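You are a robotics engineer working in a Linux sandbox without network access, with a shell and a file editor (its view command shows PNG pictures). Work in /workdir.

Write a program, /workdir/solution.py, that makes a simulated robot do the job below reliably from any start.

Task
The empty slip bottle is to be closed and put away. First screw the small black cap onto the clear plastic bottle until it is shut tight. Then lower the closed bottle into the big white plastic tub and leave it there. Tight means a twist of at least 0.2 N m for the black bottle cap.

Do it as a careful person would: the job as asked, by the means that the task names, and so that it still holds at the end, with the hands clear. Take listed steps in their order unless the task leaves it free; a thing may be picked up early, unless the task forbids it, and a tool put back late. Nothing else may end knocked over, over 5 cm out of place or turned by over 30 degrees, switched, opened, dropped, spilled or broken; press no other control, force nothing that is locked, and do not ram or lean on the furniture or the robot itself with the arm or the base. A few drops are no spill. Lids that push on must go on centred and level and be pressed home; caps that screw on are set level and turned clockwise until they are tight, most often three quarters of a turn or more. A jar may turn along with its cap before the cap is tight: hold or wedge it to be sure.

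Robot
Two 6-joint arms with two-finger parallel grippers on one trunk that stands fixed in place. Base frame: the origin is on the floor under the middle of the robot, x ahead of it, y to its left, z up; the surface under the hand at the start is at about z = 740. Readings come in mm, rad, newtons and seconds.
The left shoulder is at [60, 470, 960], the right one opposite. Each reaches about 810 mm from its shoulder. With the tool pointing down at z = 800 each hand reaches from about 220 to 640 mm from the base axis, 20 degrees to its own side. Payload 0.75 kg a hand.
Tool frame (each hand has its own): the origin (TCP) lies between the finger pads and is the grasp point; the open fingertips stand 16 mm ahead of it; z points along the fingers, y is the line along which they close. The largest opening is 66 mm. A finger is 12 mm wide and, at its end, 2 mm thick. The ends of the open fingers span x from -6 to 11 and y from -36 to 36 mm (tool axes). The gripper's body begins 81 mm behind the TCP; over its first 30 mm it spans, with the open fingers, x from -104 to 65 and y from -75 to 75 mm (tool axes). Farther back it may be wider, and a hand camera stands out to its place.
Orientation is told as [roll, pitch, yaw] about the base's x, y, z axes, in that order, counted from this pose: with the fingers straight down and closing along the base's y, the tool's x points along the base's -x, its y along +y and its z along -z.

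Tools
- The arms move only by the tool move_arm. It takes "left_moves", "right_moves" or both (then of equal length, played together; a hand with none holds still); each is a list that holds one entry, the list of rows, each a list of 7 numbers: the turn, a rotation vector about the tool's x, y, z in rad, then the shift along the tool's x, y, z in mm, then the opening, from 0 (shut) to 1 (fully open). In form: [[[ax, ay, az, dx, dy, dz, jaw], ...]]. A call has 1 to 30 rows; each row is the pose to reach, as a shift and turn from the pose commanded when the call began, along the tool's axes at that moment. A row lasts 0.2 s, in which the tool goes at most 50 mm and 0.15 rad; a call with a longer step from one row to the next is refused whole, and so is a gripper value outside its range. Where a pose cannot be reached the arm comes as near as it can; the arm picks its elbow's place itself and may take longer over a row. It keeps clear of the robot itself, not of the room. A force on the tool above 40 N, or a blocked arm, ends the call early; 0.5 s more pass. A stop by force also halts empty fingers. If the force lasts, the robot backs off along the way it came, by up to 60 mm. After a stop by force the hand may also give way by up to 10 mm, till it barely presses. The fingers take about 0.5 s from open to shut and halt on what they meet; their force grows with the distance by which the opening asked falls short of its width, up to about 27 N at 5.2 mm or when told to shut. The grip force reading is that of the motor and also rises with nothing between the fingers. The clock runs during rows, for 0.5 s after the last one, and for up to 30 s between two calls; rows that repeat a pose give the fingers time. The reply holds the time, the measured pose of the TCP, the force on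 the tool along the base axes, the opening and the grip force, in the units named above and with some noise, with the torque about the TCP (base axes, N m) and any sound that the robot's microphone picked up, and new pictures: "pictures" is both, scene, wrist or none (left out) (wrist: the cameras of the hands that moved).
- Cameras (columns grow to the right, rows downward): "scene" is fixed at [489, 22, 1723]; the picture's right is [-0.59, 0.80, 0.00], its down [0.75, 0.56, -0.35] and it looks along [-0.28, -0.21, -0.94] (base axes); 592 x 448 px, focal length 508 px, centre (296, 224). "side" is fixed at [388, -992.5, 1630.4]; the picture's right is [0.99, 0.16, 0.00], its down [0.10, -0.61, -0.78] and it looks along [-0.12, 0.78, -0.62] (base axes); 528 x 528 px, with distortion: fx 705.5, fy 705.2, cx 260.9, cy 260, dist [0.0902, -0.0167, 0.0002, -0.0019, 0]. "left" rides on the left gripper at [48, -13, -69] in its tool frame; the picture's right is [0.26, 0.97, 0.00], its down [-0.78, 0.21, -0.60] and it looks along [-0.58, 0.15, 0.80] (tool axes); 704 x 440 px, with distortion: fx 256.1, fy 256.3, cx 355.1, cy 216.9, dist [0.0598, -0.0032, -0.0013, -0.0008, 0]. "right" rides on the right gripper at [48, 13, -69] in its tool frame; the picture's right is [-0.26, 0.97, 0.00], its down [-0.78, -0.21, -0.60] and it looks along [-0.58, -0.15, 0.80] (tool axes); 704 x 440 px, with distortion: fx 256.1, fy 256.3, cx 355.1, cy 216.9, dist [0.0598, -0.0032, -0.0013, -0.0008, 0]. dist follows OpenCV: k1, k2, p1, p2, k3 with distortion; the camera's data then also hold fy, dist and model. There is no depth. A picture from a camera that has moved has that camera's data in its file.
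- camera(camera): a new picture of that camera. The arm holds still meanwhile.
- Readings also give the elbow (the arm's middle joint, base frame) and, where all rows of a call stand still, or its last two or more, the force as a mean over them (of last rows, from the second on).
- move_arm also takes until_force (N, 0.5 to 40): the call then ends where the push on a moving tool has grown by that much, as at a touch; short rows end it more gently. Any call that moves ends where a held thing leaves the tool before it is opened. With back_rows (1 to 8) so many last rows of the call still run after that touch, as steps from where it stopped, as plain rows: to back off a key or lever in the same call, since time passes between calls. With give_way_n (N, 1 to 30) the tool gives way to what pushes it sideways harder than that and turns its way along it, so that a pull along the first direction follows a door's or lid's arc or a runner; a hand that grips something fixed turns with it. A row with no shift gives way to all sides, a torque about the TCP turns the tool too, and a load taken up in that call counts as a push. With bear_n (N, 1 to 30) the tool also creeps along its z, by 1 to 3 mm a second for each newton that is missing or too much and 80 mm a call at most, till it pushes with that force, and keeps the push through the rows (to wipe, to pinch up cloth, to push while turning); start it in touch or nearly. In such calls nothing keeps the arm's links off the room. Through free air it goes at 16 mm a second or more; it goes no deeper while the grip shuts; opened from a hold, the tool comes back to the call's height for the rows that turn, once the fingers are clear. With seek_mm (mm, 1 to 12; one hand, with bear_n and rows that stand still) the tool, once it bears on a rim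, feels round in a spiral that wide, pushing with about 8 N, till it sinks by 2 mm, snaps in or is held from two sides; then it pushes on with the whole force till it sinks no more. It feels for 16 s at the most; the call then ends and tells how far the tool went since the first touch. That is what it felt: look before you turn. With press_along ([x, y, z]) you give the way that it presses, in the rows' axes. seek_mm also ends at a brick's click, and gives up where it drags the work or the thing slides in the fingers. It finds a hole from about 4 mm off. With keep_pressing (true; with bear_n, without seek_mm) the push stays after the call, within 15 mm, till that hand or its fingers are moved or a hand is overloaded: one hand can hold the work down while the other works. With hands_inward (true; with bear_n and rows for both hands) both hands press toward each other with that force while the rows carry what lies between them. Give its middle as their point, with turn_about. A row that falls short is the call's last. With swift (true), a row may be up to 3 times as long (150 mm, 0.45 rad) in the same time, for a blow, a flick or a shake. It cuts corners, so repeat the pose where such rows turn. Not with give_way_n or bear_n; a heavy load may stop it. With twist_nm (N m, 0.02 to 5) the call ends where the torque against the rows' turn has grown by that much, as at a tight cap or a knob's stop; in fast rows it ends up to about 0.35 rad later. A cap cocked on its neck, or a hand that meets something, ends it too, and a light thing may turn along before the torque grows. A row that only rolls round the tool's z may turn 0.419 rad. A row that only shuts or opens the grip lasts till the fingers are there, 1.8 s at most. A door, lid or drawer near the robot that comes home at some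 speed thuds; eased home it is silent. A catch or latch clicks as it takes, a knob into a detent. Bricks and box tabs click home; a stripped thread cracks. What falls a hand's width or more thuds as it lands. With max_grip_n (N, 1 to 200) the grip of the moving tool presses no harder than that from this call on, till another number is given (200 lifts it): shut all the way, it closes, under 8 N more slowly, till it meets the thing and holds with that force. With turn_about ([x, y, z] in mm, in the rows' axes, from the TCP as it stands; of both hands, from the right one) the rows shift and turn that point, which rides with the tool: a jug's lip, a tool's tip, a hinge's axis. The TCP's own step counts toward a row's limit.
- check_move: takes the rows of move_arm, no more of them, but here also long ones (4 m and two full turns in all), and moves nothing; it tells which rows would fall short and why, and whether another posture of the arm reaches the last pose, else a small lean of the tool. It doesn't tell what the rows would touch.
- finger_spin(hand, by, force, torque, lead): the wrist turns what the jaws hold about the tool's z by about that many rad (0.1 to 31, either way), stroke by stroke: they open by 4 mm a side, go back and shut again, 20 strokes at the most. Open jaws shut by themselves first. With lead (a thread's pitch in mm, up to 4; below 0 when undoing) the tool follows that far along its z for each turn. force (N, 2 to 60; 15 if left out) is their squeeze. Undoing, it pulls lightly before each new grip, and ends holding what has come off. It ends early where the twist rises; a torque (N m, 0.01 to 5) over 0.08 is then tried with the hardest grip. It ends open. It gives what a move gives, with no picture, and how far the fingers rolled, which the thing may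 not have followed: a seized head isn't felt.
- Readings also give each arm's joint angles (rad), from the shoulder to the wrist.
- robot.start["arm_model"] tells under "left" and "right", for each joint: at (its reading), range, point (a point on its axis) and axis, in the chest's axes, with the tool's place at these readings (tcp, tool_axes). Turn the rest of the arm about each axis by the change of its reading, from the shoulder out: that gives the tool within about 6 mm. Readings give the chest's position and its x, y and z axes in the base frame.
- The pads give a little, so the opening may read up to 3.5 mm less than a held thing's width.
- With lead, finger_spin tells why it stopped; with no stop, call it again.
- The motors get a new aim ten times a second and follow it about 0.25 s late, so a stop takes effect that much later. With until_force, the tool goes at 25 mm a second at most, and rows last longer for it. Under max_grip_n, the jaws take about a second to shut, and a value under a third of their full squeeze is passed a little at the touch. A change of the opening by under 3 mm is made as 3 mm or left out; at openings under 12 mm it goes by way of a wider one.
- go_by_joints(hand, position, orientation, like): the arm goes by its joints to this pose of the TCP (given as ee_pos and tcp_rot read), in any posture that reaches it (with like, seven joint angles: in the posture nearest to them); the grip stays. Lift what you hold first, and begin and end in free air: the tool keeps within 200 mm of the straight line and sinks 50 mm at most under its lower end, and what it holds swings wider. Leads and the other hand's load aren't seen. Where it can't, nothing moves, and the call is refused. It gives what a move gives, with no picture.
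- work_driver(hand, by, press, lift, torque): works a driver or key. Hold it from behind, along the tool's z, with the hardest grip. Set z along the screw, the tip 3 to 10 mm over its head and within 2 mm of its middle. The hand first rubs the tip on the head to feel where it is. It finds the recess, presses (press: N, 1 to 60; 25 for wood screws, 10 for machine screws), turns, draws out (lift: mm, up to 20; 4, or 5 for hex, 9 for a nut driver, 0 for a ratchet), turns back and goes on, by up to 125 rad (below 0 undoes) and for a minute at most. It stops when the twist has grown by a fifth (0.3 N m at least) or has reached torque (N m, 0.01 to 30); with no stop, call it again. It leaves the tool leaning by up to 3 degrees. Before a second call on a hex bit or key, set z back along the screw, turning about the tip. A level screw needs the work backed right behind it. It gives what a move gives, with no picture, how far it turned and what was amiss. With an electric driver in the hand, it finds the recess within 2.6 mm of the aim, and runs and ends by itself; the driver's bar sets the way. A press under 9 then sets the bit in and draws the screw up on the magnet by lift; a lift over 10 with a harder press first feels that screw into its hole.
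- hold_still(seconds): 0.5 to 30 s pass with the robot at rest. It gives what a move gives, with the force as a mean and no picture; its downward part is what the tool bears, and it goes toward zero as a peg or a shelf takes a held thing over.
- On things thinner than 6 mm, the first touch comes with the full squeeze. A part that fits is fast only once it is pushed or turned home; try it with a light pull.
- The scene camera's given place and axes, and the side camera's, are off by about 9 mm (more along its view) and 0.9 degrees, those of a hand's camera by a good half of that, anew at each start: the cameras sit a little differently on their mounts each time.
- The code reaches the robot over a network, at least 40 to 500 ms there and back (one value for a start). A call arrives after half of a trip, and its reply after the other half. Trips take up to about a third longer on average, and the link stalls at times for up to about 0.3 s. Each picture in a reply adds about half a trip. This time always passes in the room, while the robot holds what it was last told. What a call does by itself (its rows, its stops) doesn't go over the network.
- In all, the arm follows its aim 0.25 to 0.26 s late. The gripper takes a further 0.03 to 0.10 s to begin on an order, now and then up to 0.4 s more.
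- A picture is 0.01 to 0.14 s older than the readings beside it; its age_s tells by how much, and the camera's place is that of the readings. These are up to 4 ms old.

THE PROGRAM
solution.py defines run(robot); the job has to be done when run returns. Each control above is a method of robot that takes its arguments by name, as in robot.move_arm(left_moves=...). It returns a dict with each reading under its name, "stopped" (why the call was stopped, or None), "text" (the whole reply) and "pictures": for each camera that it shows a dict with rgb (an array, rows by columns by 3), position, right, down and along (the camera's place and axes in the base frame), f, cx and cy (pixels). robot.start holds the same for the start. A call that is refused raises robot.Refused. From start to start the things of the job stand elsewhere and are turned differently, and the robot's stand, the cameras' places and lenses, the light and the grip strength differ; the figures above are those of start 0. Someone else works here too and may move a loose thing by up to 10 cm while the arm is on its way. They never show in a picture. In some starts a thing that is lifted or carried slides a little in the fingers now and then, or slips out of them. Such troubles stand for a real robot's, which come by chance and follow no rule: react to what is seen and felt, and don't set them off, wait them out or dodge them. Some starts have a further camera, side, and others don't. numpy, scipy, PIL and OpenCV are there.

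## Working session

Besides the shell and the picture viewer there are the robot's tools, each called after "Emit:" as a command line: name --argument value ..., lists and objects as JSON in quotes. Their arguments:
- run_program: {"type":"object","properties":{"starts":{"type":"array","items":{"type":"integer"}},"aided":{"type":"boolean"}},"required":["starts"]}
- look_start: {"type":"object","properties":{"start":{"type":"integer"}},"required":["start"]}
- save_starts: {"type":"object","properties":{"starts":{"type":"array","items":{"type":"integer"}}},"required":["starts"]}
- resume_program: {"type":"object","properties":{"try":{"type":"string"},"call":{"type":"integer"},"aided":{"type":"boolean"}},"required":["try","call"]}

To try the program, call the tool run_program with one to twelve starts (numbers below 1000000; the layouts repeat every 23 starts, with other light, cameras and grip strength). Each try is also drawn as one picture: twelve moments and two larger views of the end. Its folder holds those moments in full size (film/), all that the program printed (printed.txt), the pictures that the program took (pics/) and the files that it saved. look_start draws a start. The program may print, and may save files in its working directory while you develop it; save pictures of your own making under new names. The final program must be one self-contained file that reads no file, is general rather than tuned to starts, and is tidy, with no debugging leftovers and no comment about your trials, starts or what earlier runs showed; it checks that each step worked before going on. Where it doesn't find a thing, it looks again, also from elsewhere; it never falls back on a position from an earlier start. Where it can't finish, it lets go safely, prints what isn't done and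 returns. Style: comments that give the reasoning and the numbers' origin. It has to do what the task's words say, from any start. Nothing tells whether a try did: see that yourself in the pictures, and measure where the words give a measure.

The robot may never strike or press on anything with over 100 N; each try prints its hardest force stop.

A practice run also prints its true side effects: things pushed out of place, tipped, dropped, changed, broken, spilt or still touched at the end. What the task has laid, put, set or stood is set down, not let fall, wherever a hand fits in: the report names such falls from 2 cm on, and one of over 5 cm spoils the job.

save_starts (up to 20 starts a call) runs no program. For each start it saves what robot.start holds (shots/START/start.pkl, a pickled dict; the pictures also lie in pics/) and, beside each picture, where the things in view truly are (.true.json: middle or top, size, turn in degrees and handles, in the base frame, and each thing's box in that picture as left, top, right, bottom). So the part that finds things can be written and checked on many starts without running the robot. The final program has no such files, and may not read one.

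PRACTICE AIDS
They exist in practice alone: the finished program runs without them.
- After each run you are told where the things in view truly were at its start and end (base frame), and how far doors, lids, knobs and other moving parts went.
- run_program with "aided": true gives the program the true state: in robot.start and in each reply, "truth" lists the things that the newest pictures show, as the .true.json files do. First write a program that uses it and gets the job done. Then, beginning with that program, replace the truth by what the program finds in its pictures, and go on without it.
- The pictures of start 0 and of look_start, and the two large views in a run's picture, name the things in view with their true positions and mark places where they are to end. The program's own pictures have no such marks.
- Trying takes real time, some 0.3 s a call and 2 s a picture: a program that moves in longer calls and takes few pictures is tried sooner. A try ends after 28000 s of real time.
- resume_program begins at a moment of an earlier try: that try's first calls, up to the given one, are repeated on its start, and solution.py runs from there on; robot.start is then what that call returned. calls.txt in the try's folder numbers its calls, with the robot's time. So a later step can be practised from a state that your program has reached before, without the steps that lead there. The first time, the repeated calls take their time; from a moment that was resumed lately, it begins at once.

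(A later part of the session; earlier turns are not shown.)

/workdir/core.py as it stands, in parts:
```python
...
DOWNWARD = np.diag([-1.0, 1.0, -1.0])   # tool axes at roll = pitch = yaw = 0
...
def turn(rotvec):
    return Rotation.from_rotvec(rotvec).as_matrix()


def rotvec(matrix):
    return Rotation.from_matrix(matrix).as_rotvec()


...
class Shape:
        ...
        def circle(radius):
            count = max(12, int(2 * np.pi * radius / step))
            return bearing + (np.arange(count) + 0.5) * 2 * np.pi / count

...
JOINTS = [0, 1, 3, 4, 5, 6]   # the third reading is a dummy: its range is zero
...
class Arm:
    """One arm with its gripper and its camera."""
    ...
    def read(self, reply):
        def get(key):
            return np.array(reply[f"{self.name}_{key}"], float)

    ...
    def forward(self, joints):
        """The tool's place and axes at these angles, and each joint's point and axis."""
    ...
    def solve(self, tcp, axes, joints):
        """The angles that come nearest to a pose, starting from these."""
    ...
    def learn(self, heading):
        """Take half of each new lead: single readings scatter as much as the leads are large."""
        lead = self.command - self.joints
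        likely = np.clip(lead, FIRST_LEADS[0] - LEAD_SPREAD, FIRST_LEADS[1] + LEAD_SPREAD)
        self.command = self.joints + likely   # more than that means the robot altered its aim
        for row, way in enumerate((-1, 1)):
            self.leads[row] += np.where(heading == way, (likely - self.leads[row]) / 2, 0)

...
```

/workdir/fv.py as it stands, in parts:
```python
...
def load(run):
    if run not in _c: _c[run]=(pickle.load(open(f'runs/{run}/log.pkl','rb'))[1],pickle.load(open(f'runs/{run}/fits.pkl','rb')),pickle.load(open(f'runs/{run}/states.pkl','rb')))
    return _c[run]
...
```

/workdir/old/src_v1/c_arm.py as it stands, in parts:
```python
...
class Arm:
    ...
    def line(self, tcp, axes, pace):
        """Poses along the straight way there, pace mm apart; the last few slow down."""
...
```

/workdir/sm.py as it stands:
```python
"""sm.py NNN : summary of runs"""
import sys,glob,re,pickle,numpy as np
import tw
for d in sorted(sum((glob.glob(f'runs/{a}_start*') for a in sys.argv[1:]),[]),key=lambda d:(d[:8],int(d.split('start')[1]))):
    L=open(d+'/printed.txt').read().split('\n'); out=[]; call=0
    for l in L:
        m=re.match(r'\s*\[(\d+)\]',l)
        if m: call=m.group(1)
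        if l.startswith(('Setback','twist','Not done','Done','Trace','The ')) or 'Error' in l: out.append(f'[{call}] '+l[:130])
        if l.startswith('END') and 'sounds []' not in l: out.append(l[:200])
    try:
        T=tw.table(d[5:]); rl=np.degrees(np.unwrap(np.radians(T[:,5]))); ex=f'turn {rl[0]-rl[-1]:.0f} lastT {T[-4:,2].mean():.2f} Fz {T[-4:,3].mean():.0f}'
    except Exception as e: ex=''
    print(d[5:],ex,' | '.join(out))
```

```bash
cd /workdir && p(){ grep -v -E '  cal ' runs/$1/printed.txt | sed -e 's/leads.*//' -e 's/rel -\?[0-9]* bot/bot/' -e 's/ cap \[.*//' | cut -c1-180; }; for s in 0 8 10 12; do echo == $s; p 014_start$s | grep -v '^\[.*t=' | head -5; done; echo; p 014_start8 | tail -16; p 014_start5 | tail -16
```

```text
== 0
[6] survey {'BOT': [433.0, 52.0], 'TUB': [303.0, -254.0], 'CAP': [356.0, 139.0]} [('bottle', [438.0, 55.0]), ('tub', [302.0, -250.0]), ('cap', [360.0, 140.0])]
  [9] l spot BOT [437.   62.8 740.4] tool [ 20.1  -0.8 195. ] tilt [3.9 6.6] s0.88/1.00 skew [ 1.6 -4.4] tcp [425.9  56.3 936. ] bot [438.0, 55.0, 804.0] y14 t0
  [11] l spot BOT None tcp [436.2  63.8 902.2] bot [340.0, 45.0, 804.0] y9 t0
Setback: the bottle is not where it was seen before
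[18] survey {'BOT': [345.0, 32.0], 'TUB': [306.0, -255.0], 'CAP': [367.0, 131.0]} [('bottle', [340.0, 45.0]), ('tub', [302.0, -250.0]), ('cap', [360.0, 140.0])]
== 8
[6] survey {'BOT': [385.0, -21.0], 'TUB': [410.0, -261.0], 'CAP': [405.0, 80.0]} [('bottle', [391.0, -11.0]), ('tub', [410.0, -251.0]), ('cap', [410.0, 90.0])]
  [9] r spot BOT [393.1 -10.9 737.4] tool [  0.8  -0.3 199.6] tilt [0.  5.8] s0.81/1.00 skew [ 1.2 -0.5] tcp [381.4 -26.5 936. ] bot [391.0, -11.0, 804.0] y-179 t0
  [11] r spot BOT None tcp [389.4 -14.7 898.8] bot [454.0, -64.0, 804.0] y-179 t0
Setback: the bottle is not where it was seen before
[18] survey {'BOT': [453.0, -75.0], 'TUB': [410.0, -259.0], 'CAP': [398.0, 75.0]} [('bottle', [454.0, -64.0]), ('tub', [410.0, -251.0]), ('cap', [410.0, 90.0])]
== 10
[6] survey {'BOT': [482.0, 97.0], 'TUB': [488.0, -124.0], 'CAP': [359.0, 196.0]} [('bottle', [484.0, 96.0]), ('tub', [491.0, -126.0]), ('cap', [360.0, 190.0])]
  [9] l spot BOT None tcp [477.7 101.7 936.5] bot [435.0, 136.0, 804.0] y-75 t0
Setback: the bottle is not where it was seen before
[15] survey {'BOT': [427.0, 137.0], 'TUB': [485.0, -128.0], 'CAP': [351.0, 194.0]} [('bottle', [435.0, 136.0]), ('tub', [491.0, -126.0]), ('cap', [360.0, 190.0])]
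  [18] l spot BOT [437.2 138.1 737.9] tool [ -9.3  10.6 199.4] tilt [-1.2  0.4] s0.87/1.00 skew [-1.6  0.2] tcp [425.  140.6 937.4] bot [435.0, 136.0, 804.0] y-75 t0
== 12
[6] survey {'BOT': [509.0, -22.0], 'TUB': [472.0, -209.0], 'CAP': [417.0, 134.0]} [('bottle', [498.0, -19.0]), ('tub', [463.0, -208.0]), ('cap', [410.0, 140.0])]
  [9] r spot BOT None tcp [485.4 -44.5 930.4] bot [576.0, -70.0, 804.0] y-26 t0
Setback: the bottle is not where it was seen before
[15] survey {'BOT': [590.0, -67.0], 'TUB': [471.0, -208.0], 'CAP': [420.0, 137.0]} [('bottle', [576.0, -70.0]), ('tub', [463.0, -208.0]), ('cap', [410.0, 140.0])]
  [18] r spot BOT [580.9 -67.3 733.8] tool [ 79.9   5.1 177.4] tilt [ 0.5 31.2] s0.66/0.55 skew [ 2.4 -2.2] tcp [561.4 -90.7 926. ] bot [576.0, -70.0, 804.0] y-26 t0

  [120] load CLO tool [ -1.7   0.7 135.6] tilt [-0.4 -0.5] s0.77/0.79 w38.2
  [120] r spot TUB [ 409.4 -252.1  739. ] tool [ -0.3   3.7 296.4] tilt [-0.1  1.1] s0.61/0.65 skew [ 0.9 -0.3] tcp [ 405.6 -257.7 1035.3] bot [406.0, -256.0, 967.0] y132 t1
  [122] load CLO tool [ -2.    0.6 135.7] tilt [-0.4 -0.6] s0.73/0.79 w38.2
  [122] r spot TUB [ 411.5 -252.9  737.6] tool [ -1.1   0.9 281.8] tilt [-0.6  0.1] s0.60/0.61 skew [ 0.8 -0.8] tcp [ 408.8 -251.8 1019.4] bot [408.0, -252.0, 951.0] y132 t1
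  [124] load CLO tool [ -7.2   0.5 135.8] tilt [-0.3 -3. ] s0.70/0.77 w38.2
  [124] r spot TUB [ 411.2 -252.4  737.7] tool [ -3.9  -0.1 215.2] tilt [-0.2 -0.9] s0.65/0.50 skew [ 0.8 -0.6] tcp [ 410.3 -252.1  953. ] bot [408.0, -252.0, 884.0] y131 t2
  [126] load CLO tool [-14.1   0.7 135.2] tilt [-0.5 -6.3] s0.67/0.76 w38.2
  [126] r spot TUB [ 409.6 -251.6  738.1] tool [ -9.3  -0.3 159.7] tilt [ 0.3 -3.4] s0.75/0.50 skew [ 0.9 -0.1] tcp [ 410.  -252.   898.1] bot [406.0, -253.0, 829.0] y131 t4
[126] t=248.4 set_down [[409.63, -251.57, 743.14]] {}
  [127] sink True miss [2.7 1.2 0. ] F [-11.   -6.5  14.6]
  [128] bear 0 F [1.2 0.1 0.1] tcp [ 413.3 -249.3  879.4] 
  [129] grip r 66.0 -> 66.0 0.0N
  [131] r spot CLO None tcp [ 417.7 -246.2  924.1] bot [396.0, -257.0, 808.0] y134 t0
Setback: the bottle is not where it was seen before
END cpu 61 sounds []
                                                                                                                                                                                    
  [128] load CLO tool [ -2.8   1.6 135.9] tilt [-0.9 -1.2] s0.80/0.78 w38.8
  [128] r spot TUB [ 295.2 -313.2  738.5] tool [  5.7  -7.5 299.8] tilt [0.5 3. ] s0.64/0.52 skew [1.7 1.7] tcp [ 283.9 -314.2 1038.3] bot [283.0, -310.0, 968.0] y-171 t3
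  [130] load CLO tool [ -1.6   1.4 136.2] tilt [-0.8 -0.5] s0.83/0.81 w38.8
  [130] r spot TUB [ 293.3 -311.9  739.4] tool [ -4.7  -1.1 280.5] tilt [ 0.2 -1.1] s0.69/0.50 skew [2.2 2.1] tcp [ 293.8 -311.6 1019.9] bot [289.0, -311.0, 950.0] y-174 t2
  [132] load CLO tool [ -9.5   0.5 135.6] tilt [-0.4 -4.4] s0.80/0.79 w38.8
  [132] r spot TUB [ 293.8 -310.5  739.4] tool [ -3.3   2.1 216.8] tilt [-0.8 -0.6] s0.67/0.42 skew [2.  2.1] tcp [ 292.5 -310.2  956.2] bot [289.0, -311.0, 886.0] y-177 t1
  [134] load CLO tool [ -9.3   0.1 135.5] tilt [-0.1 -4.3] s0.75/0.78 w38.8
  [134] r spot TUB [ 292.3 -310.6  738.4] tool [ -9.   -0.3 161.6] tilt [-0.3 -4.2] s0.76/0.42 skew [2.  2.3] tcp [ 294.5 -308.6  900.3] bot [288.0, -311.0, 831.0] y178 t4
[134] t=248.6 set_down [[292.27, -310.61, 743.44]] {}
  [135] sink True miss [ 1.9  2.4 -0.6] F [ 0.1  2.  23.4]
  [136] bear 0 F [-0.9 -2.   1. ] tcp [ 295.3 -307.5  879. ] 
  [137] grip r 66.0 -> 65.6 0.1N
  [139] r spot CLO None tcp [ 299.5 -307.2  925. ] bot [284.0, -311.0, 808.0] y175 t0
Setback: the bottle is not where it was seen before
END cpu 35 sounds []
                                                                                                                                                                                    
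```

```bash
cd /workdir && grep -E 'roll |bear|grip|twist' runs/014_start13/printed.txt | sed -e 's/leads.*//' -e 's/ cap \[.*//' | cut -c1-150 | awk '/\[7[0-9]\]/{f=1} f' | head -44; grep -h -o 'grip l 0 -> .*' runs/014_start*/printed.txt | awk '{print $6}' | tr '\n' ' '; python3 - <<'EOF'
import pickle
st,log=pickle.load(open('/workdir/runs/014_start4/log.pkl','rb'))
for i,(n,kw,rep) in enumerate(log):
    if rep.get('stopped'): print(i+1,rep['text'][:700]); print(log[i-1][2]['left_ee_pos'],rep['left_ee_pos'],log[i-1][2]['left_joint angles'],rep['left_joint angles']); break
EOF
```

```text
  [74] grip l 0 -> 38.6 24.1N
  [75] bear 25.0 F [ 2.7 -1.1 22.8] tcp [407.9  94.2 873. ] 
  [76] roll 2.67 T 0.14 F [-6.4  8.2 18.5] tcp [407.7  94.9 872.9] w38.6 rel -166 bot [406.0, 97.0, 804.0] y-147 t0
  [77] roll 2.47 T 0.17 F [  9.  -10.7  24.8] tcp [407.7  94.8 872.4] w38.7 rel -176 bot [406.0, 97.0, 804.0] y-148 t0
  [78] roll 2.27 T 0.23 F [-1.4  1.9 21.4] tcp [407.   95.2 870.9] w38.2 rel 178 bot [405.0, 97.0, 804.0] y-150 t0
  [79] bear 29.0 F [ 12.9 -12.9  26.5] tcp [406.   96.  867.4] 
  [80] roll 2.09 T 0.29 F [ 7.1 -9.2 25. ] tcp [403.7  96.2 865.9] w38.1 rel 178 bot [401.0, 98.0, 804.0] y-159 t1
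  [81] roll 1.90 T 0.33 F [-0.4 -0.1 23.9] tcp [402.5  97.2 865.2] w38.1 rel 173 bot [400.0, 99.0, 804.0] y-165 t0
  [82] roll 1.69 T 0.36 F [-0.9  1.4 22.7] tcp [403.5  98.3 864.8] w38.1 rel 173 bot [401.0, 101.0, 804.0] y-176 t0
  [83] bear 0 F [-3.2  3.5 -0.5] tcp [403.5  98.4 865. ] 
  [84] grip l 66.0 -> 65.9 0.0N
twist 0.20 N m, cap at 120.3 mm, tilt 0.4
  [94] grip l 0 -> 38.9 24.4N
  [95] bear 25.0 F [10.3 -9.8 27.4] tcp [401.8  98.9 874.2] 
  [96] roll 2.68 T 0.31 F [ 3.5 -4.9 23.7] tcp [400.9  99.  873.9] w38.9 rel 172 bot [400.0, 101.0, 804.0] y175 t0
  [97] roll 2.48 T 0.35 F [ 3.7 -4.7 23.3] tcp [400.6  99.6 873.2] w38.9 rel 172 bot [399.0, 102.0, 804.0] y165 t0
  [98] roll 2.29 T 0.34 F [ 4.8 -6.8 25.5] tcp [400.1 100.  872.3] w38.9 rel 171 bot [398.0, 102.0, 804.0] y155 t0
  [99] bear 29.0 F [-3.2  5.3 22.2] tcp [399.  101.1 870.6] 
  [100] roll 2.11 T 0.23 F [ 2.2 -3.6 25.1] tcp [398.  101.4 868.7] w39.0 rel 171 bot [396.0, 104.0, 804.0] y148 t0
  [101] roll 1.90 T 0.28 F [ 7.4 -9.1 24.3] tcp [397.5 102.2 864.9] w38.2 rel 171 bot [395.0, 104.0, 804.0] y145 t0
  [102] roll 1.71 T 0.30 F [-0.6  2.3 22.3] tcp [397.1 103.5 864.8] w38.1 rel 172 bot [394.0, 105.0, 804.0] y134 t0
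  [103] bear 0 F [-3.6  4.2 -0.1] tcp [397.  103.6 865.1] 
  [104] grip l 66.0 -> 65.9 0.0N
twist 0.20 N m, cap at 120.3 mm, tilt 0.2
  [114] grip l 0 -> 38.9 24.1N
  [115] bear 25.0 F [ 6.4 -7.3 25.7] tcp [394.6 104.9 874.9] 
  [116] roll 2.69 T 0.37 F [ 7.2 -8.6 26.2] tcp [393.5 105.5 874.1] w39.0 rel 171 bot [392.0, 107.0, 804.0] y125 t0
  [117] roll 2.49 T 0.38 F [-3.2  2.3 21.2] tcp [393.5 105.9 873.9] w38.9 rel 171 bot [392.0, 107.0, 804.0] y114 t0
  [118] roll 2.29 T 0.34 F [ 2.4 -3.6 23.2] tcp [393.5 106.3 873.8] w38.9 rel 172 bot [392.0, 108.0, 804.0] y102 t0
  [119] bear 29.0 F [ 9.8 -9.8 27.8] tcp [392.9 107.  871.9] 
  [120] roll 2.11 T 0.28 F [-0.7  1.2 24.1] tcp [391.5 108.  870.5] w38.9 rel 172 bot [389.0, 109.0, 804.0] y93 t0
  [121] roll 1.90 T 0.33 F [-5.5  4.6 21.7] tcp [390.8 109.  869.7] w39.0 rel 172 bot [388.0, 110.0, 804.0] y83 t0
  [122] roll 1.70 T 0.26 F [ 2.2 -2.  22.8] tcp [390.3 109.2 867.5] w38.7 rel 172 bot [387.0, 111.0, 804.0] y76 t0
  [123] bear 0 F [-2.4  4.5 -3.8] tcp [390.1 109.6 867.8] 
  [124] grip l 66.0 -> 65.8 0.0N
twist 0.20 N m, cap at 117.4 mm, tilt 0.6
  [134] grip l 0 -> 38.6 24.4N
  [135] bear 25.0 F [ 6.5 -8.2 26. ] tcp [388.7 109.6 874.6] 
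  [136] roll 2.68 T 0.40 F [-2.1  1.5 21.3] tcp [388.5 110.2 874.2] w38.4 rel 170 bot [387.0, 112.0, 804.0] y67 t0
  [137] roll 2.48 T 0.36 F [ 1.7 -3.5 25.6] tcp [388.8 110.9 874.2] w38.4 rel 170 bot [387.0, 113.0, 804.0] y56 t0
  [138] roll 2.29 T 0.37 F [ 0.   0.1 22.2] tcp [388.8 111.1 874.1] w38.4 rel 169 bot [387.0, 113.0, 804.0] y46 t0
  [139] bear 29.0 F [ 7.2 -9.  28.4] tcp [388.1 111.7 873.8] 
  [140] roll 2.11 T 0.36 F [ 8.9 -9.4 28.2] tcp [387.9 112.4 872.5] w38.6 rel 168 bot [386.0, 114.0, 804.0] y37 t0
  [141] roll 1.92 T 0.45 F [ 3.6 -5.5 26.9] tcp [387.8 112.6 872.3] w38.6 rel 169 bot [386.0, 115.0, 804.0] y25 t0
27.1N 26.9N 27.2N 32.9N 32.7N 33.2N 33.2N 33.3N 32.4N 30.9N 31.0N 23.9N 23.9N 24.1N 24.4N 24.1N 24.4N 24.1N 32.8N 33.1N 33.2N 32.9N 25.0N 25.5N 24.6N 27.7N 28.3N 27.7N 32.9N 33.3N 33.4N 29.1N 29.1N 29.1N 33.0N 33.4N 32.4N 33.4N 33.5N 33.1N 87 clock: 161.2
left_ee_pos: [377.4, 33.3, 874.6]
left_tcp_rot: [-0.008, 0.002, 1.276]
left_ft_force: [2.0, -2.4, 2.9]
left_torque: [-0.16, -0.07, -0.02]
left_gripper_width: 38.2
left_grip_force: 24.3
left_joint angles: [0.944, 0.738, 0.0, 1.061, -0.003, 1.335, 2.218]
left_elbow: [203.9, 271.0, 1142.1]
right_ee_pos: [264.4, -431.4, 1082.0]
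right_tcp_rot: [0.014, -0.021, 0.19]
right_ft_force: [0.2, -0.3, -0.3]
right_torque: [0.0, -0.02, 0.02]
right_gripper_width: 65.9
right_grip_force: 0.0
right_joint angles: [0.173, -0.51, 0.0, 1.977, 0.014, 1.655, -0.017]
right_elbow: [-32.9, -486.0, 1250.9]
left joints allow a turn about the tool's z of: [5.236, -0.698]
chest position: [-0.1, 0.0, 960.0]
ches
[377.4, 33.2, 874.4] [377.4, 33.3, 874.6] [0.944, 0.742, 0.0, 1.054, -0.003, 1.34, 2.225] [0.944, 0.738, 0.0, 1.061, -0.003, 1.335, 2.218]
```

```bash
cd /workdir
cat > pool.py <<'EOF'
import pickle,sys,glob,numpy as np,cv2
np.set_printoptions(linewidth=200,suppress=True,precision=2)
def seq(run):
    start,log=pickle.load(open(f'{run}/log.pkl','rb')); tr={}; out=[]; rel0=None; last=None; tot=0; free=[]; stroke=0; grip=0
    for i,(n,kw,rep) in enumerate(log):
        for t in rep.get('truth',[]): tr[t['name']]=t
        if 'slip bottle' not in tr or 'black bottle cap' not in tr: continue
        rel=tr['black bottle cap']['yaw']-tr['slip bottle']['yaw']
        isroll=False
        if n=='move_arm' and 'left_moves' in kw:
            rows=np.array(kw['left_moves'][0]); isroll=rows[-1,6]==0 and rows[-1,2]>0.01 and np.abs(rows[-1,[0,1,3,4,5]]).max()==0
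            if rows[-1,6]==1 and out: stroke=1
        isroll=isroll and np.hypot(*np.subtract(tr['black bottle cap']['centre'],tr['slip bottle']['centre'])[:2])<4
        if out or isroll: tot+=-((rel-last+180)%360-180)
        last=rel
        if isroll:
            R=__import__('scipy.spatial.transform',fromlist=['x']).Rotation.from_euler('xyz',rep['left_tcp_rot']).as_matrix()
            out.append((tot,np.dot(rep['left_torque'],R[:,2]),rep['left_ft_force'][2],stroke,rep['left_grip_force'],rep['left_ee_pos'][2],np.linalg.norm(rep['left_ft_force'])))
    return np.array(out),tot
if __name__=='__main__':
    im=np.full((620,1300,3),255,np.uint8); X=lambda a:int(40+(a-290)*15); Y=lambda t:int(560-t*1100)
    for g in np.arange(0,.51,.1): cv2.line(im,(35,Y(g)),(1300,Y(g)),(200,200,200)); cv2.putText(im,f'{g:.1f}',(2,Y(g)+4),0,.4,(0,0,0))
    for a in range(290,375,10): cv2.line(im,(X(a),0),(X(a),600),(200,200,200)); cv2.putText(im,str(a),(X(a)-10,612),0,.4,(0,0,0))
    rng=np.random.default_rng(1)
    for d in sorted(sum((glob.glob(f'runs/{a}_start*') for a in sys.argv[1:]),[])):
        S,tot=seq(d)
        if not len(S): continue
        idle=np.median(S[S[:,3]==0,1]); col=tuple(int(c) for c in rng.integers(0,220,3)); peak=np.maximum.accumulate(S[:,0])
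        new=np.r_[True,S[1:,0]>peak[:-1]+1]
        for s,nw in zip(S,new): cv2.circle(im,(X(s[0]+rng.uniform(-.3,.3)),Y(s[1]-idle)),4 if nw else 1,col,-1)
        pl=S[(S[:,0]>=tot-5)&(S[:,3]>0)]
        print(d[5:],'total',tot,'idle %.3f'%idle,'grip %.0f'%S[-1,4],'plateau n',len(pl),'T %.3f Fz %.1f ratio %.4f'%(pl[:,1].mean()-idle,pl[:,2].mean(),(pl[:,1].mean()-idle+.045)/pl[:,2].mean()),'first stroke',S[S[:,3]==0,0].max(),'Fmax %.0f'%S[:,6].max())
    cv2.imwrite('v/t.png',im)
EOF
python3 pool.py 012 014
```

```text
012_start18 total 352.0 idle 0.070 grip 33 plateau n 12 T 0.226 Fz 22.4 ratio 0.0121 first stroke 301.0 Fmax 35
012_start3 total 352.0 idle 0.004 grip 31 plateau n 98 T 0.245 Fz 22.5 ratio 0.0129 first stroke 297.0 Fmax 36
014_start0 total 352.0 idle 0.033 grip 26 plateau n 12 T 0.272 Fz 27.6 ratio 0.0115 first stroke 313.0 Fmax 31
014_start1 total 354.0 idle 0.043 grip 33 plateau n 3 T 0.310 Fz 30.8 ratio 0.0115 first stroke 312.0 Fmax 37
014_start10 total 352.0 idle 0.073 grip 33 plateau n 6 T 0.315 Fz 28.3 ratio 0.0127 first stroke 317.0 Fmax 38
014_start12 total 354.0 idle 0.020 grip 31 plateau n 6 T 0.311 Fz 30.0 ratio 0.0119 first stroke 311.0 Fmax 36
014_start13 total 349.0 idle 0.103 grip 24 plateau n 20 T 0.238 Fz 24.0 ratio 0.0118 first stroke 314.0 Fmax 31
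014_start2 total 359.0 idle 0.022 grip 33 plateau n 2 T 0.283 Fz 32.0 ratio 0.0102 first stroke 307.0 Fmax 34
014_start4 total 349.0 idle 0.038 grip 25 plateau n 10 T 0.246 Fz 25.6 ratio 0.0113 first stroke 288.0 Fmax 33
014_start5 total 352.0 idle 0.055 grip 27 plateau n 15 T 0.284 Fz 26.6 ratio 0.0124 first stroke 308.0 Fmax 35
014_start6 total 353.0 idle 0.029 grip 31 plateau n 27 T 0.270 Fz 28.1 ratio 0.0112 first stroke 311.0 Fmax 36
014_start7 total 353.0 idle 0.069 grip 29 plateau n 24 T 0.266 Fz 28.1 ratio 0.0111 first stroke 315.0 Fmax 34
014_start8 total 354.0 idle 0.037 grip 33 plateau n 3 T 0.268 Fz 28.7 ratio 0.0109 first stroke 314.0 Fmax 37
014_start9 total 351.0 idle 0.075 grip 33 plateau n 5 T 0.290 Fz 26.0 ratio 0.0129 first stroke 275.0 Fmax 33
```

View /workdir/v/t.png

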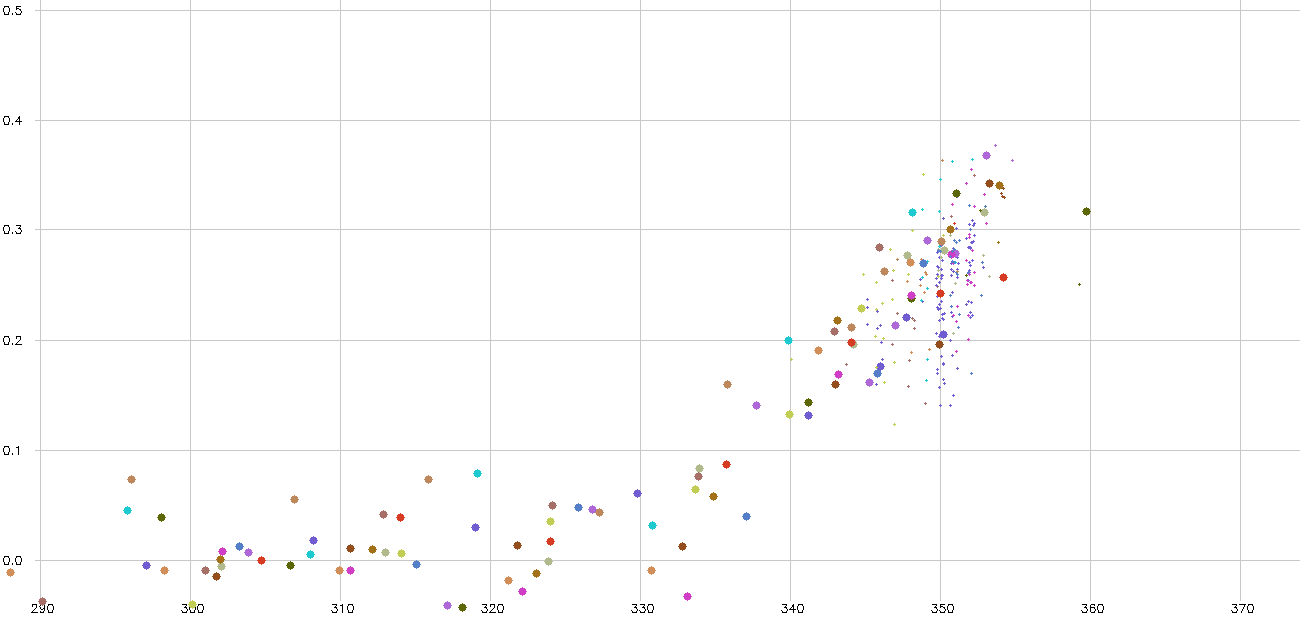

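```bash
cd /workdir
cat > ld.py <<'EOF'
import pickle,sys,glob,numpy as np
np.set_printoptions(linewidth=200,suppress=True,precision=1)
D=[]
for d in sorted(sum((glob.glob(f'runs/{a}_start*') for a in sys.argv[1:]),[])):
    L=pickle.load(open(d+'/learn.pkl','rb'))
    for h in('left','right'):
        S=[l for l in L if l[1]==h]
        if S: D.append((d,h,np.array([l[0] for l in S]),np.array([l[2] for l in S]),np.array([l[3] for l in S])*1e3,np.array([l[4] for l in S])*1e3,np.array([l[5] for l in S])))
if __name__=='__main__':
    for d,h,c,H,Ld,P,Q in D:
        print(d[9:],h[0],len(c),' '.join(f'{np.median(Ld[H[:,j]<0,j]):4.0f}/{np.median(Ld[H[:,j]>0,j]):3.0f}±{np.std(np.where(H[:,j]>0,Ld[:,j]-P[:,1,j],Ld[:,j]-P[:,0,j])[H[:,j]!=0]):2.0f}|' for j in range(6)))
    for d,h,c,H,Ld,P,Q in D:
        if d.endswith('start10') and h=='right':
            for i in range(len(c)): print(c[i],' '.join(f'{"-0+"[int(H[i,j])+1]}{Ld[i,j]:4.0f} ' for j in range(6)),np.round(Q[i],2).tolist())
EOF
python3 ld.py 014 2>/dev/null
```

```text
start0 l 27   -0/  5± 4|  -34/  4±10|   -6/ 12±10|   -4/  0± 5|   -8/  1± 7|   -4/  1± 5|
start0 r 15   -3/  0± 6|  -23/ 10± 7|   -8/  5± 6|   -7/ -5± 6|    1/  5± 6|   -3/  4± 6|
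start1 l 22   -3/  2± 5|  -31/ 13± 7|   -7/  6± 5|    0/  5± 6|   -0/  4± 3|   -3/  3± 7|
start1 r 13   -2/  2± 5|  -23/  8±12|   -4/ 10± 8|   -3/ -6± 6|   -6/  0± 5|   -1/  5± 5|
start10 l 28   -1/  2± 3|  -27/  6± 8|   -3/ 10± 7|   -3/ -1± 4|   -8/  1± 5|   -1/  1± 4|
start10 r 26    2/  4± 8|  -21/ 16±13|   -9/  3± 7|   -4/  4± 7|   -1/  4± 6|   -2/  6± 8|
start12 l 20   -4/ -0± 8|  -29/ 10±10|   -9/  7± 6|   -4/  4± 8|   -1/  3± 6|   -5/ 10± 8|
start12 r 22    1/  2± 5|  -31/  6±10|   -3/  7± 6|   -4/ -3± 7|   -9/ -2± 6|    3/  3± 7|
start13 l 44   -4/  1± 3|  -34/  6± 6|   -3/ 11± 5|    1/  4± 4|   -6/  0± 5|   -6/  2± 5|
start13 r 2   14/nan±11|  -11/nan± 3|  nan/  1± 1|  -21/nan± 0|   -5/  5± 3|   12/nan±11|
start2 l 27   -3/  3± 4|  -37/  7± 8|    2/  8± 7|   -2/  2± 4|   -7/ -2± 7|   -2/  3± 3|
start2 r 13   -4/ -2±10|  -20/ 11±10|  -10/  1± 6|   -1/  1± 7|   -4/  2± 5|    0/ -5± 9|
start4 l 20   -3/  1± 6|  -30/  9± 8|   -4/  9± 6|   -2/  5± 5|   -7/  3± 5|   -3/  1± 7|
start4 r 14   -2/  1± 7|  -25/  7± 9|  -13/  6± 6|   -6/ -4± 7|   -5/  8± 6|   -1/  6± 8|
start5 l 23   -5/ -0± 3|  -40/  1±11|  -10/  4± 6|    6/ 10± 7|   -2/  5± 5|   -5/ -2± 4|
start5 r 18   -3/  1± 3|  -21/  5± 8|  -14/  6± 5|    4/  3± 6|   -1/  7± 5|   -5/  2± 6|
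start6 l 22   -7/ -1±10|  -29/  9± 9|   -6/  6± 4|    3/  9± 8|   -5/  3± 3|   -2/  3± 9|
start6 r 18   -0/  2± 5|  -32/  5±10|  -10/  3± 5|  -12/  5± 6|   -5/  4± 4|   -4/  4± 7|
start7 l 22   -5/ -2± 7|  -28/ 12± 7|  -11/  9± 7|    1/  8± 8|   -3/  9± 4|   -1/  1± 7|
start7 r 19    1/  3± 4|  -33/  5±10|   -6/  8± 5|   -2/ -4± 7|   -6/ -2± 5|   -3/  2± 7|
start8 l 21   -3/ -0± 9|  -24/  6± 9|   -8/  6± 5|   -4/  8± 7|   -7/  4± 4|   -1/  2± 8|
start8 r 24   -1/  1± 3|  -32/ 10±10|   -5/  4± 7|   -4/  3± 5|   -5/  1± 5|   -2/  3± 5|
start9 l 27   -2/  2± 4|  -28/ 10± 8|   -6/  9± 7|   -3/  5± 7|   -5/  1± 5|   -7/  3± 7|
start9 r 16   -2/  2± 7|  -20/  7±12|   -2/  6± 7|    1/ -4± 8|   -6/ -1± 5|   -4/  0± 8|
2 -   2  - -21  +   5  0  -2  -  -3  -  -2  [0.92, 0.04, 1.51, 0.0, 1.58, 0.93]
7 -  23  - -12  +   2  0 -19  +   5  -  15  [0.16, -0.49, 1.96, 0.02, 1.65, -0.02]
11 +  -0  +  12  - -10  -  -6  -  -1  +   8  [0.36, -0.23, 1.93, 0.0, 1.45, 0.35]
16 -  -6  - -11  +   3  -  -6  +   5  -  -2  [0.2, -0.49, 1.96, 0.0, 1.66, 0.01]
97 +  -4  +   6  - -15  +   5  +   4  -  -3  [1.02, 0.63, 1.13, -0.0, 0.96, 0.0]
99 +  -3  +   4  - -10  -   4  -  -7  +   6  [1.03, 0.73, 1.05, -0.03, 0.91, 0.02]
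108 0   2  - -56  - -27  0   5  +   3  0 -10  [1.02, 0.81, 0.91, -0.01, 1.02, 0.02]
109 -  -3  - -12  +  -1  +  -7  +  10  +  17  [0.67, 0.17, 1.47, 0.02, 1.45, 0.65]
115 +  -4  +  15  -   4  +  14  -  -7  - -17  [1.02, 0.6, 1.15, -0.03, 0.91, 0.02]
117 -  -5  +  16  -  -1  +   6  -   0  -  -5  [1.02, 0.72, 1.07, -0.01, 0.87, 0.0]
126 0  -7  - -34  -   9  0   4  +  -4  0   2  [1.02, 0.79, 0.87, -0.0, 1.03, -0.0]
127 - -16  -   1  +  -3  +   7  +  18  +  -6  [1.01, -0.33, 1.82, -0.01, 1.57, 1.01]
133 -   3  +  14  -  -4  +   3  -  -4  -   2  [1.02, 0.61, 1.16, -0.0, 0.91, -0.01]
135 +   3  +  19  - -14  -   2  -   3  0   7  [1.02, 0.72, 1.08, -0.02, 0.89, -0.01]
140 0   3  - -27  -   4  0  -0  + -12  0   6  [1.02, 0.8, 0.97, -0.01, 0.93, -0.01]
141 0   4  +  15  -  -2  0  -1  +  -1  0   8  [1.02, 0.8, 0.95, -0.01, 0.95, -0.01]
143 -   2  - -31  -  -5  -  -1  +  -3  0   3  [0.93, 0.6, 0.86, -0.01, 1.23, -0.01]
144 -   5  - -25  +   9  +  -9  -  -8  -   8  [0.68, 0.33, 1.27, 0.01, 1.08, -0.01]
146 +  10  +  18  +   5  - -14  -  -0  +  12  [0.69, 0.35, 1.28, -0.03, 1.05, -0.0]
148 +   4  +  19  +   3  -  -6  -   4  +   8  [0.7, 0.39, 1.43, -0.06, 0.86, 0.04]
150 -   0  +  15  +   8  -  -0  -  -1  +   2  [0.7, 0.44, 1.55, -0.08, 0.7, 0.1]
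152 +   5  - -22  - -11  -  -5  +   1  +   7  [0.71, 0.34, 1.25, -0.08, 1.11, 0.14]
153 +   6  +  17  -  -8  -  -3  +   4  +   6  [0.72, 0.34, 1.24, -0.1, 1.11, 0.2]
154 +   5  +  20  - -15  -  -5  +   8  +   5  [0.73, 0.35, 1.24, -0.13, 1.12, 0.27]
155 +   6  +  19  - -14  -  -4  +   7  +   6  [0.74, 0.36, 1.22, -0.17, 1.14, 0.37]
156 -  20  -  -0  +  -1  + -15  +   6  -  19  [0.17, -0.53, 1.99, 0.02, 1.62, -0.02]
```

```bash
cd /workdir && cat > ld2.py <<'EOF'
from core import *
import pickle,sys,glob
np.set_printoptions(linewidth=220,suppress=True,precision=1)
class F: pass
def arms(d):
    st,log=pickle.load(open(d+'/log.pkl','rb')); f=F(); f.start=st; return {h:Arm(f,h) for h in('left','right')},st,log
def pose(rep,h): return np.array(rep[h+'_ee_pos'],float), Rotation.from_euler('xyz',rep[h+'_tcp_rot']).as_matrix()@DOWNWARD
if __name__=='__main__':
  for d in sys.argv[1:]:
    A,st,log=arms('runs/'+d)
    for h in('right',):
        a=A[h]; p,R=pose(st,h); print(h,'start',p,rotvec(R@DOWNWARD.T)*1e3); R=DOWNWARD.copy()
        for i,(n,kw,rep) in enumerate(log):
            if n=='move_arm' and h+'_moves' in kw:
                r=np.array(kw[h+'_moves'][0][-1]); p=p+R@r[3:6]; R=R@turn(r[:3]); m,M=pose(rep,h)
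                if np.abs(r[:6]).max()>0:
                    a.read(rep); q=a.solve(p,R,a.joints)
                    print(i+1,'len %3.0f'%np.linalg.norm(r[3:6]),m,'cmd-meas',p-m,rotvec(R@M.T)*1e3,'joints',((q-a.joints)*1e3).round(),'model',((a.joints-np.array(rep[h+'_joint angles'])[JOINTS])*1e3).round(), [l for l in rep['text'].split('\n') if 'short' in l or 'near' in l][:1])
EOF
python3 ld2.py 014_start10 | cut -c1-220
```

```text
right start [ 272.9  -97.3 1056. ] [-11.   5.   2.]
2 len  78 [ 285.6 -171.2 1062.7] cmd-meas [-1.9 -2.   5.5] [ 24.9 -18.2   1.9] joints [  1. -30.  19.   1. -20.  -1.] model [ 0. -1.  1. -0.  1.  1.] []
7 len 259 [ 269.1 -431.4 1081.9] cmd-meas [-3.8  0.3 -1.9] [ -6.3 -12.7   3.4] joints [ 12. -21.  21.  -9. -12.   8.] model [-1. -1. -1.  1. -0. -1.] []
11 len 107 [ 328.4 -369.2 1028. ] cmd-meas [ 2.5  1.7 -3.4] [-2.8 -8.1 -2.3] joints [  6.   7.   5.  -5. -18.   9.] model [-2. -1. -0.  1.  0. -1.] []
16 len 105 [ 268.8 -427.6 1080.8] cmd-meas [-3.5 -2.  -2.2] [ -2.5 -10.7   0.7] joints [ -2. -20.  21.  -4. -11.  -3.] model [-1. -0.  1. -0.  0. -2.] []
97 len 511 [378.   41.8 927.2] cmd-meas [0.1 3.5 0.2] [ 9.5 -6.   2.9] joints [  3.   5.  -6.  -0. -10.   0.] model [-0. -0.  2. -0. -0. -0.] []
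99 len  37 [388.5  62.7 900. ] cmd-meas [0.1 4.6 0.1] [17.1 -7.7 -3.3] joints [  4.   4.  -2.  -2. -20.   9.] model [ 0. -2.  2.  1. -2.  1.] []
101 len  28 [393.5  77.1 878. ] cmd-meas [ 1.3  1.2 -2.4] [ 5.4 -6.9 -3.7] joints [  1.   4.   3.  -6. -15.   7.] model [-1. -1.  2.  0. -2.  2.] []
103 len   8 [393.   76.4 875.2] cmd-meas [2.1 0.7 8.6] [ 18.7 -11.    1.3] joints [ -3. -16.   8.   3. -13.  -5.] model [ 1. -3.  3.  1. -1.  1.] []
105 len   1 [392.2  75.3 873. ] cmd-meas [ 2.1  1.  10.4] [ 20.9 -11.6  -4.9] joints [ -2. -19.   7.  -1. -12.   4.] model [ 1. -1.  2.  0. -1.  0.] []
108 len  58 [394.9  66.8 897.3] cmd-meas [-0.7  9.5 44.2] [ 71.  -47.9  16. ] joints [  9. -59. -15.  -1. -12.  -8.] model [-1. -1.  4.  0. -3. -1.] []
109 len 301 [ 387.7 -208.3 1026.7] cmd-meas [-2.  -1.4  8.3] [ 17.5 -23.6 -12.5] joints [  1. -30.  14.  -2. -14.  14.] model [-0. -2.  2. -1. -0. -0.] []
115 len 277 [379.   47.5 945.7] cmd-meas [ 0.7  4.2 -0.9] [14.3 -7.1  7.2] joints [  1.   6.  -3.   5. -20.  -7.] model [-0. -1.  2. -1. -1.  1.] []
117 len  43 [388.5  65.8 907.4] cmd-meas [ 2.1  3.6 -0.8] [ 9.5 -6.4  3.2] joints [ -0.  10. -13.   1.  -9.  -4.] model [-0. -2.  3.  1. -3.  1.] []
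119 len  29 [395.6  76.2 880. ] cmd-meas [ 2.7  1.9 -0.5] [ 8.8 -9.2 -2.3] joints [ -1.   5.  -5.  -5. -13.   3.] model [-1. -4.  4.  1. -3. -0.] []
121 len   1 [395.   76.3 879.1] cmd-meas [ 2.9  1.1 -0.8] [13.7 -2.2 -5.1] joints [ -4.   3.   1.   6. -17.  -0.] model [-0. -1.  3.  0. -1. -0.] []
123 len  22 [395.1  77.1 879.7] cmd-meas [ 4.3  3.1 19.9] [ 42.2 -25.8  -3.6] joints [ -3. -32.   7.  -0. -25.   1.] model [-1. -1.  3.  0. -1. -1.] []
126 len  54 [395.7  76.7 924.8] cmd-meas [ 2.8  2.4 28.7] [ 49.3 -29.   -3.8] joints [ -2. -42.  -0.  -0. -15.   2.] model [-0. -2.  1.  0. -0. -0.] []
127 len 398 [ 207.  -239.2 1086.9] cmd-meas [-0.5 -3.4 -0.3] [10.8 -2.9 -4.7] joints [ -8. -17.  16.   4. -10.  -3.] model [ 3. -0. -0. -2.  1.  2.] []
133 len 370 [376.1  44.3 932. ] cmd-meas [ 1.7  2.1 -0.5] [11.7 -7.5 -3. ] joints [ -0.   2.   2.  -2. -18.   4.] model [-1. -0.  1. -1.  1. -0.] []
135 len  37 [390.7  59.5 901.7] cmd-meas [ 2.5  3.  -0.1] [11.  -5.3 -7. ] joints [ -0.   8. -11.  -3.  -9.   8.] model [ 0. -1.  3.  1. -2. -1.] []
137 len  29 [395.5  72.6 878. ] cmd-meas [ 3.1  2.2 -1.6] [12.8 -9.7 -3.7] joints [ -2.   6.  -1.  -3. -21.   3.] model [ 0. -2.  2.  0.  0.  1.] []
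140 len  33 [395.7  71.8 886.2] cmd-meas [ 3.3  3.7 23.2] [ 45.5 -29.7  -5.9] joints [ -0. -38.   8.  -5. -25.   8.] model [-0. -2.  0.  0.  1. -1.] []
141 len  20 [396.9  72.9 891.3] cmd-meas [ 1.5  1.4 -2.1] [ 6.2 -5.6 -6.3] joints [  1.   5.   1.  -5. -14.   9.] model [-1. -1.  3. -1. -0.  0.] []
143 len 179 [ 422.3   12.3 1027.6] cmd-meas [-0.5 -2.2 27.5] [ 47.4 -37.7  -3.9] joints [ -0. -52.  15.  -3. -24.   4.] model [ 0. -3.  5.  1. -2. -0.] []
144 len 153 [ 482.1 -128.6 1039.5] cmd-meas [-1.9 -2.8 15.7] [ 26.1 -35.9  -5.5] joints [ -0. -42.  24.  -5. -26.   6.] model [-0. -2.  2.  0.  1. -0.] []
146 len  38 [ 485.7 -125.5 1024.7] cmd-meas [-0.7  0.9 -6.5] [-5.9 -2.8 -2.7] joints [  5.   3.  17. -11. -18.  11.] model [ 0. -0.  2. -1. -1.  1.] []
148 len  64 [ 484.5 -122.3  960.7] cmd-meas [-0.3 -0.3 -6.6] [-5.   1.8 -5. ] joints [  2.   7.  10.  -8. -12.  11.] model [ 0. -2.  3. -2. -1.  2.] []
150 len  56 [ 480.8 -126.4  904.1] cmd-meas [ 0.3 -1.7 -5.8] [-0.6  1.3 -4.9] joints [ -2.   6.  10.  -3. -15.   5.] model [-0. -1.  0. -1.  1.  0.] []
152 len 161 [ 480.8 -126.7 1038. ] cmd-meas [-0.9 -0.5 20.9] [ 32.2 -41.6  -4.6] joints [  2. -39.   5.  -7. -18.   9.] model [ 0. -1.  2.  0. -1. -0.] []
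153 len  22 [ 481.8 -126.9 1038.7] cmd-meas [ 0.3  2.2 -1. ] [ 5.1 -7.4 -2.7] joints [  4.   0.   5.  -5. -14.   9.] model [-0. -1.  2.  1. -2. -1.] []
154 len   1 [ 481.4 -126.1 1038.3] cmd-meas [ 1.7  1.7 -0.7] [ 2.4 -8.8 -3.7] joints [  3.   4.  -1.  -8. -10.   9.] model [-1. -3.  3.  1. -2. -1.] []
155 len   1 [ 481.7 -125.7 1038.5] cmd-meas [ 0.9  2.3 -0.7] [ 4.3 -7.9 -4.2] joints [  4.   3.   0.  -7. -10.  11.] model [ 1. -2.  2. -1.  0. -1.] []
156 len 381 [ 266.4 -432.2 1082.8] cmd-meas [-2.5 -0.3 -2.1] [ -1.2 -13.2  -3.9] joints [  4. -18.  19.  -4. -14.   8.] model [-2. -0. -1.  1.  0. -0.] []
```

```bash
cd /workdir && cat > ld3.py <<'EOF'
from ld2 import *
from scipy.optimize import least_squares
def data(d,h):
    A,st,log=arms(d); a=A[h]; p0,R0=pose(st,h); p,R=np.zeros(3),np.eye(3); out=[]; prev=a.joints.copy()
    L={l[0]:l for l in pickle.load(open(d+'/learn.pkl','rb')) if l[1]==h}
    for i,(n,kw,rep) in enumerate(log):
        if n=='move_arm' and h+'_moves' in kw:
            if rep['stopped']: break
            r=np.array(kw[h+'_moves'][0][-1]); p=p+R@r[3:6]; R=R@turn(r[:3]); a.read(rep)
            if i+1 in L:
                m,M=pose(rep,h); pl,_,piv,hg=a.forward(a.joints); J=np.c_[np.cross(hg,pl-piv),hg].T
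                moved=np.abs(a.joints-prev)>0.004
                out.append(dict(p=p,R=R,m=m,M=M,Ji=np.linalg.inv(J),H=L[i+1][2]*moved,q=a.joints.copy(),dq=a.joints-prev,call=i+1,piv=piv,hg=hg,pl=pl,rows=len(kw[h+'_moves'][0])))
            prev=a.joints.copy()
    return p0,R0,out
def leads(p0,R0,out,x):
    Rs=turn(x[3:6]/1e3)@R0
    return np.array([o['Ji']@np.r_[p0+x[:3]+Rs@o['p']-o['m'],rotvec(Rs@o['R']@o['M'].T)] for o in out])*1e3
def grav(o):  # lever arms of the hand about each joint, m
    c=o['pl']-120*o['M'][:,2]
    return np.cross(o['hg'],c-o['piv'])[:,2]/1e3
if __name__=='__main__':
  for d in sorted(sum((glob.glob(f'runs/{a}_start*') for a in sys.argv[1:]),[])):
    for h in('left','right'):
        p0,R0,out=data(d,h)
        if len(out)<12: continue
        H=np.array([o['H'] for o in out]); G=np.array([grav(o) for o in out])
        def res(x): return ((leads(p0,R0,out,x)-H*x[6:12]-G*x[12:18])*(H!=0))
        s=least_squares(lambda x:np.r_[res(x).ravel(),x[12:18]*.02],np.zeros(18),loss='soft_l1',f_scale=4); x=s.x; r=res(x)
        print(d[9:],h[0],len(out),'dp',x[:3],'drot',x[3:6],'nominal',rotvec(DOWNWARD@R0.T)*1e3,'fric',x[6:12].round(),'grav',x[[13,14,16]].round(),'rms',np.sqrt((r**2).sum(0)/(H!=0).sum(0)))
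EOF
OMP_NUM_THREADS=1 python3 ld3.py 014 | cut -c1-220
```

```text
start0 l 27 dp [-0.1  1.3  8.6] drot [-18.6 -10.2   0.2] nominal [-12.  -7.   2.] fric [ 2. 21.  7.  2.  4.  2.] grav [ 48.  24. -30.] rms [2.1 5.4 6.2 2.  4.6 2.9]
start0 r 15 dp [-1.2 -1.   4.6] drot [12.8 -9.2  1.2] nominal [ 9. -7. -0.] fric [ 2. 17.  7.  1.  2.  5.] grav [44.  7. -9.] rms [1.6 3.2 4.  2.2 3.5 2.5]
start1 l 22 dp [-0.6  0.8 10.1] drot [-21.5 -16.3  -0.3] nominal [-9. -7.  0.] fric [ 3. 24.  4.  3.  2.  2.] grav [ 59.  22. -13.] rms [1.2 3.8 5.8 1.  3.4 2.8]
start1 r 13 dp [-0.4  0.3  6.7] drot [12.5 -8.9  0.2] nominal [10. -7. -2.] fric [ 3. 16.  8.  0.  4.  4.] grav [44. 22.  2.] rms [2.1 6.9 4.9 1.8 4.1 3.7]
start10 l 28 dp [-0.9  0.9  7. ] drot [-16.  -13.5   2.2] nominal [-9. -7.  2.] fric [ 2. 17.  8.  0.  4.  3.] grav [51. 24. 50.] rms [1.9 3.7 4.8 3.3 4.5 2.9]
start10 r 26 dp [ 0.4 -0.1  8.9] drot [ 18.5 -10.5  -0.8] nominal [11. -5. -2.] fric [ 2. 20.  8.  2.  2.  4.] grav [ 44.  33. -35.] rms [3.  5.8 5.4 2.4 4.8 4.4]
start12 l 20 dp [-0.5  1.  11.2] drot [-22.3 -13.5   1.6] nominal [-12.  -7.   2.] fric [ 3. 21.  6.  2.  2.  4.] grav [62. 11. -6.] rms [1.8 5.2 5.1 2.1 4.1 3.3]
start12 r 22 dp [-0.1  0.1  8.8] drot [ 17.  -13.4   0.4] nominal [ 9. -5. -0.] fric [ 2. 21.  7.  1.  3.  1.] grav [51. 25. 57.] rms [1.3 5.8 4.4 1.9 4.1 2.7]
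start13 l 44 dp [-0.9  0.4  8.4] drot [-17.1 -17.8  -0.9] nominal [-5. -9.  2.] fric [ 3. 21.  6.  1.  4.  3.] grav [63. 16. 26.] rms [1.5 3.8 5.  1.3 4.3 3.6]
start2 l 27 dp [ 0.9 -0.2  5.4] drot [-11.4 -15.5   0.4] nominal [-7. -7.  2.] fric [ 2. 22.  3.  2.  2.  2.] grav [ 45.  41. -11.] rms [1.8 4.4 6.5 1.6 4.9 2. ]
start2 r 13 dp [-0.6 -1.2 12.9] drot [ 24.3 -14.   -5.1] nominal [14. -5. -2.] fric [ 3. 16.  6. -1.  3. -2.] grav [ 50.  29. -24.] rms [1.6 3.1 4.3 2.6 3.4 3.3]
start4 l 17 dp [-1.4  0.8  8.6] drot [-12.4 -13.4  -0.7] nominal [-9. -7.  0.] fric [ 3. 21.  6.  3.  4.  2.] grav [59. -6. 14.] rms [1.5 2.7 3.3 2.8 3.4 3. ]
start4 r 14 dp [-1.2 -0.   6.5] drot [ 14.4 -10.7   3.1] nominal [ 9. -5. -0.] fric [ 2. 19. 10.  2.  6.  4.] grav [  44.   38. -186.] rms [2.  5.9 3.6 3.8 3.7 4. ]
start5 l 23 dp [-1.1 -0.2  5.1] drot [ -3.9 -18.3   0.8] nominal [  0. -11.   0.] fric [ 2. 21.  6.  3.  4.  2.] grav [ 56.  27. -12.] rms [1.8 4.9 4.7 2.7 4.1 3.1]
start5 r 18 dp [-0.7 -0.8  3.9] drot [  2.2 -14.5  -0.4] nominal [ 5. -9. -3.] fric [ 3. 15.  9.  1.  4.  4.] grav [43. 14.  8.] rms [2.8 4.5 3.3 1.8 3.6 4.2]
start6 l 22 dp [-0.9  1.  15.1] drot [-25.8 -18.8   1.6] nominal [-10.  -7.   0.] fric [ 3. 20.  5.  2.  3.  0.] grav [ 72.  17. -58.] rms [2.1 3.9 2.8 2.9 2.3 4.1]
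start6 r 18 dp [-1.5 -1.6  9.2] drot [ 16.8 -17.9  -1.1] nominal [ 9. -7. -2.] fric [ 3. 20.  7.  0.  5.  3.] grav [ 62.  24. -80.] rms [1.6 4.5 4.4 1.6 2.8 2.5]
start7 l 22 dp [-0.6  1.   9.6] drot [-20.  -12.4   0.8] nominal [-12.  -7.   1.] fric [ 2. 21.  8.  3.  5.  3.] grav [ 52.  15. -10.] rms [0.6 3.5 4.8 0.9 3.3 2.6]
start7 r 19 dp [-2.1 -1.2  7.8] drot [ 14.2 -17.8   0.4] nominal [ 7. -7. -0.] fric [ 4. 20.  7.  4.  2.  4.] grav [66. 19. 16.] rms [1.  3.8 3.2 2.  3.1 3. ]
start8 l 18 dp [-0.1  0.6 11.2] drot [-21.6 -12.5   0.6] nominal [-12.  -7.   0.] fric [ 2. 20.  7.  2.  4.  2.] grav [55. 24. 19.] rms [1.1 4.3 3.3 2.1 2.9 1.9]
start8 r 24 dp [-0.3  0.2  6.9] drot [ 12.1 -13.6  -0.2] nominal [ 5. -5. -2.] fric [ 3. 20.  4.  1.  3.  3.] grav [49. 22. 75.] rms [1.7 4.5 5.9 3.1 3.4 1.8]
start9 l 19 dp [ 1.1 -2.3  4. ] drot [-11.8  -9.8   2. ] nominal [-9. -7.  2.] fric [ 3. 20.  4.  4.  2.  4.] grav [ 23.  58. -12.] rms [1.4 3.1 4.6 1.7 3.6 3. ]
start9 r 16 dp [-0.3 -0.9 10.3] drot [ 18.7 -15.4  -2.5] nominal [10. -7.  2.] fric [ 3. 14.  4.  3.  3.  4.] grav [48. 19. 36.] rms [1.8 6.1 4.3 2.  3.  2.7]
```

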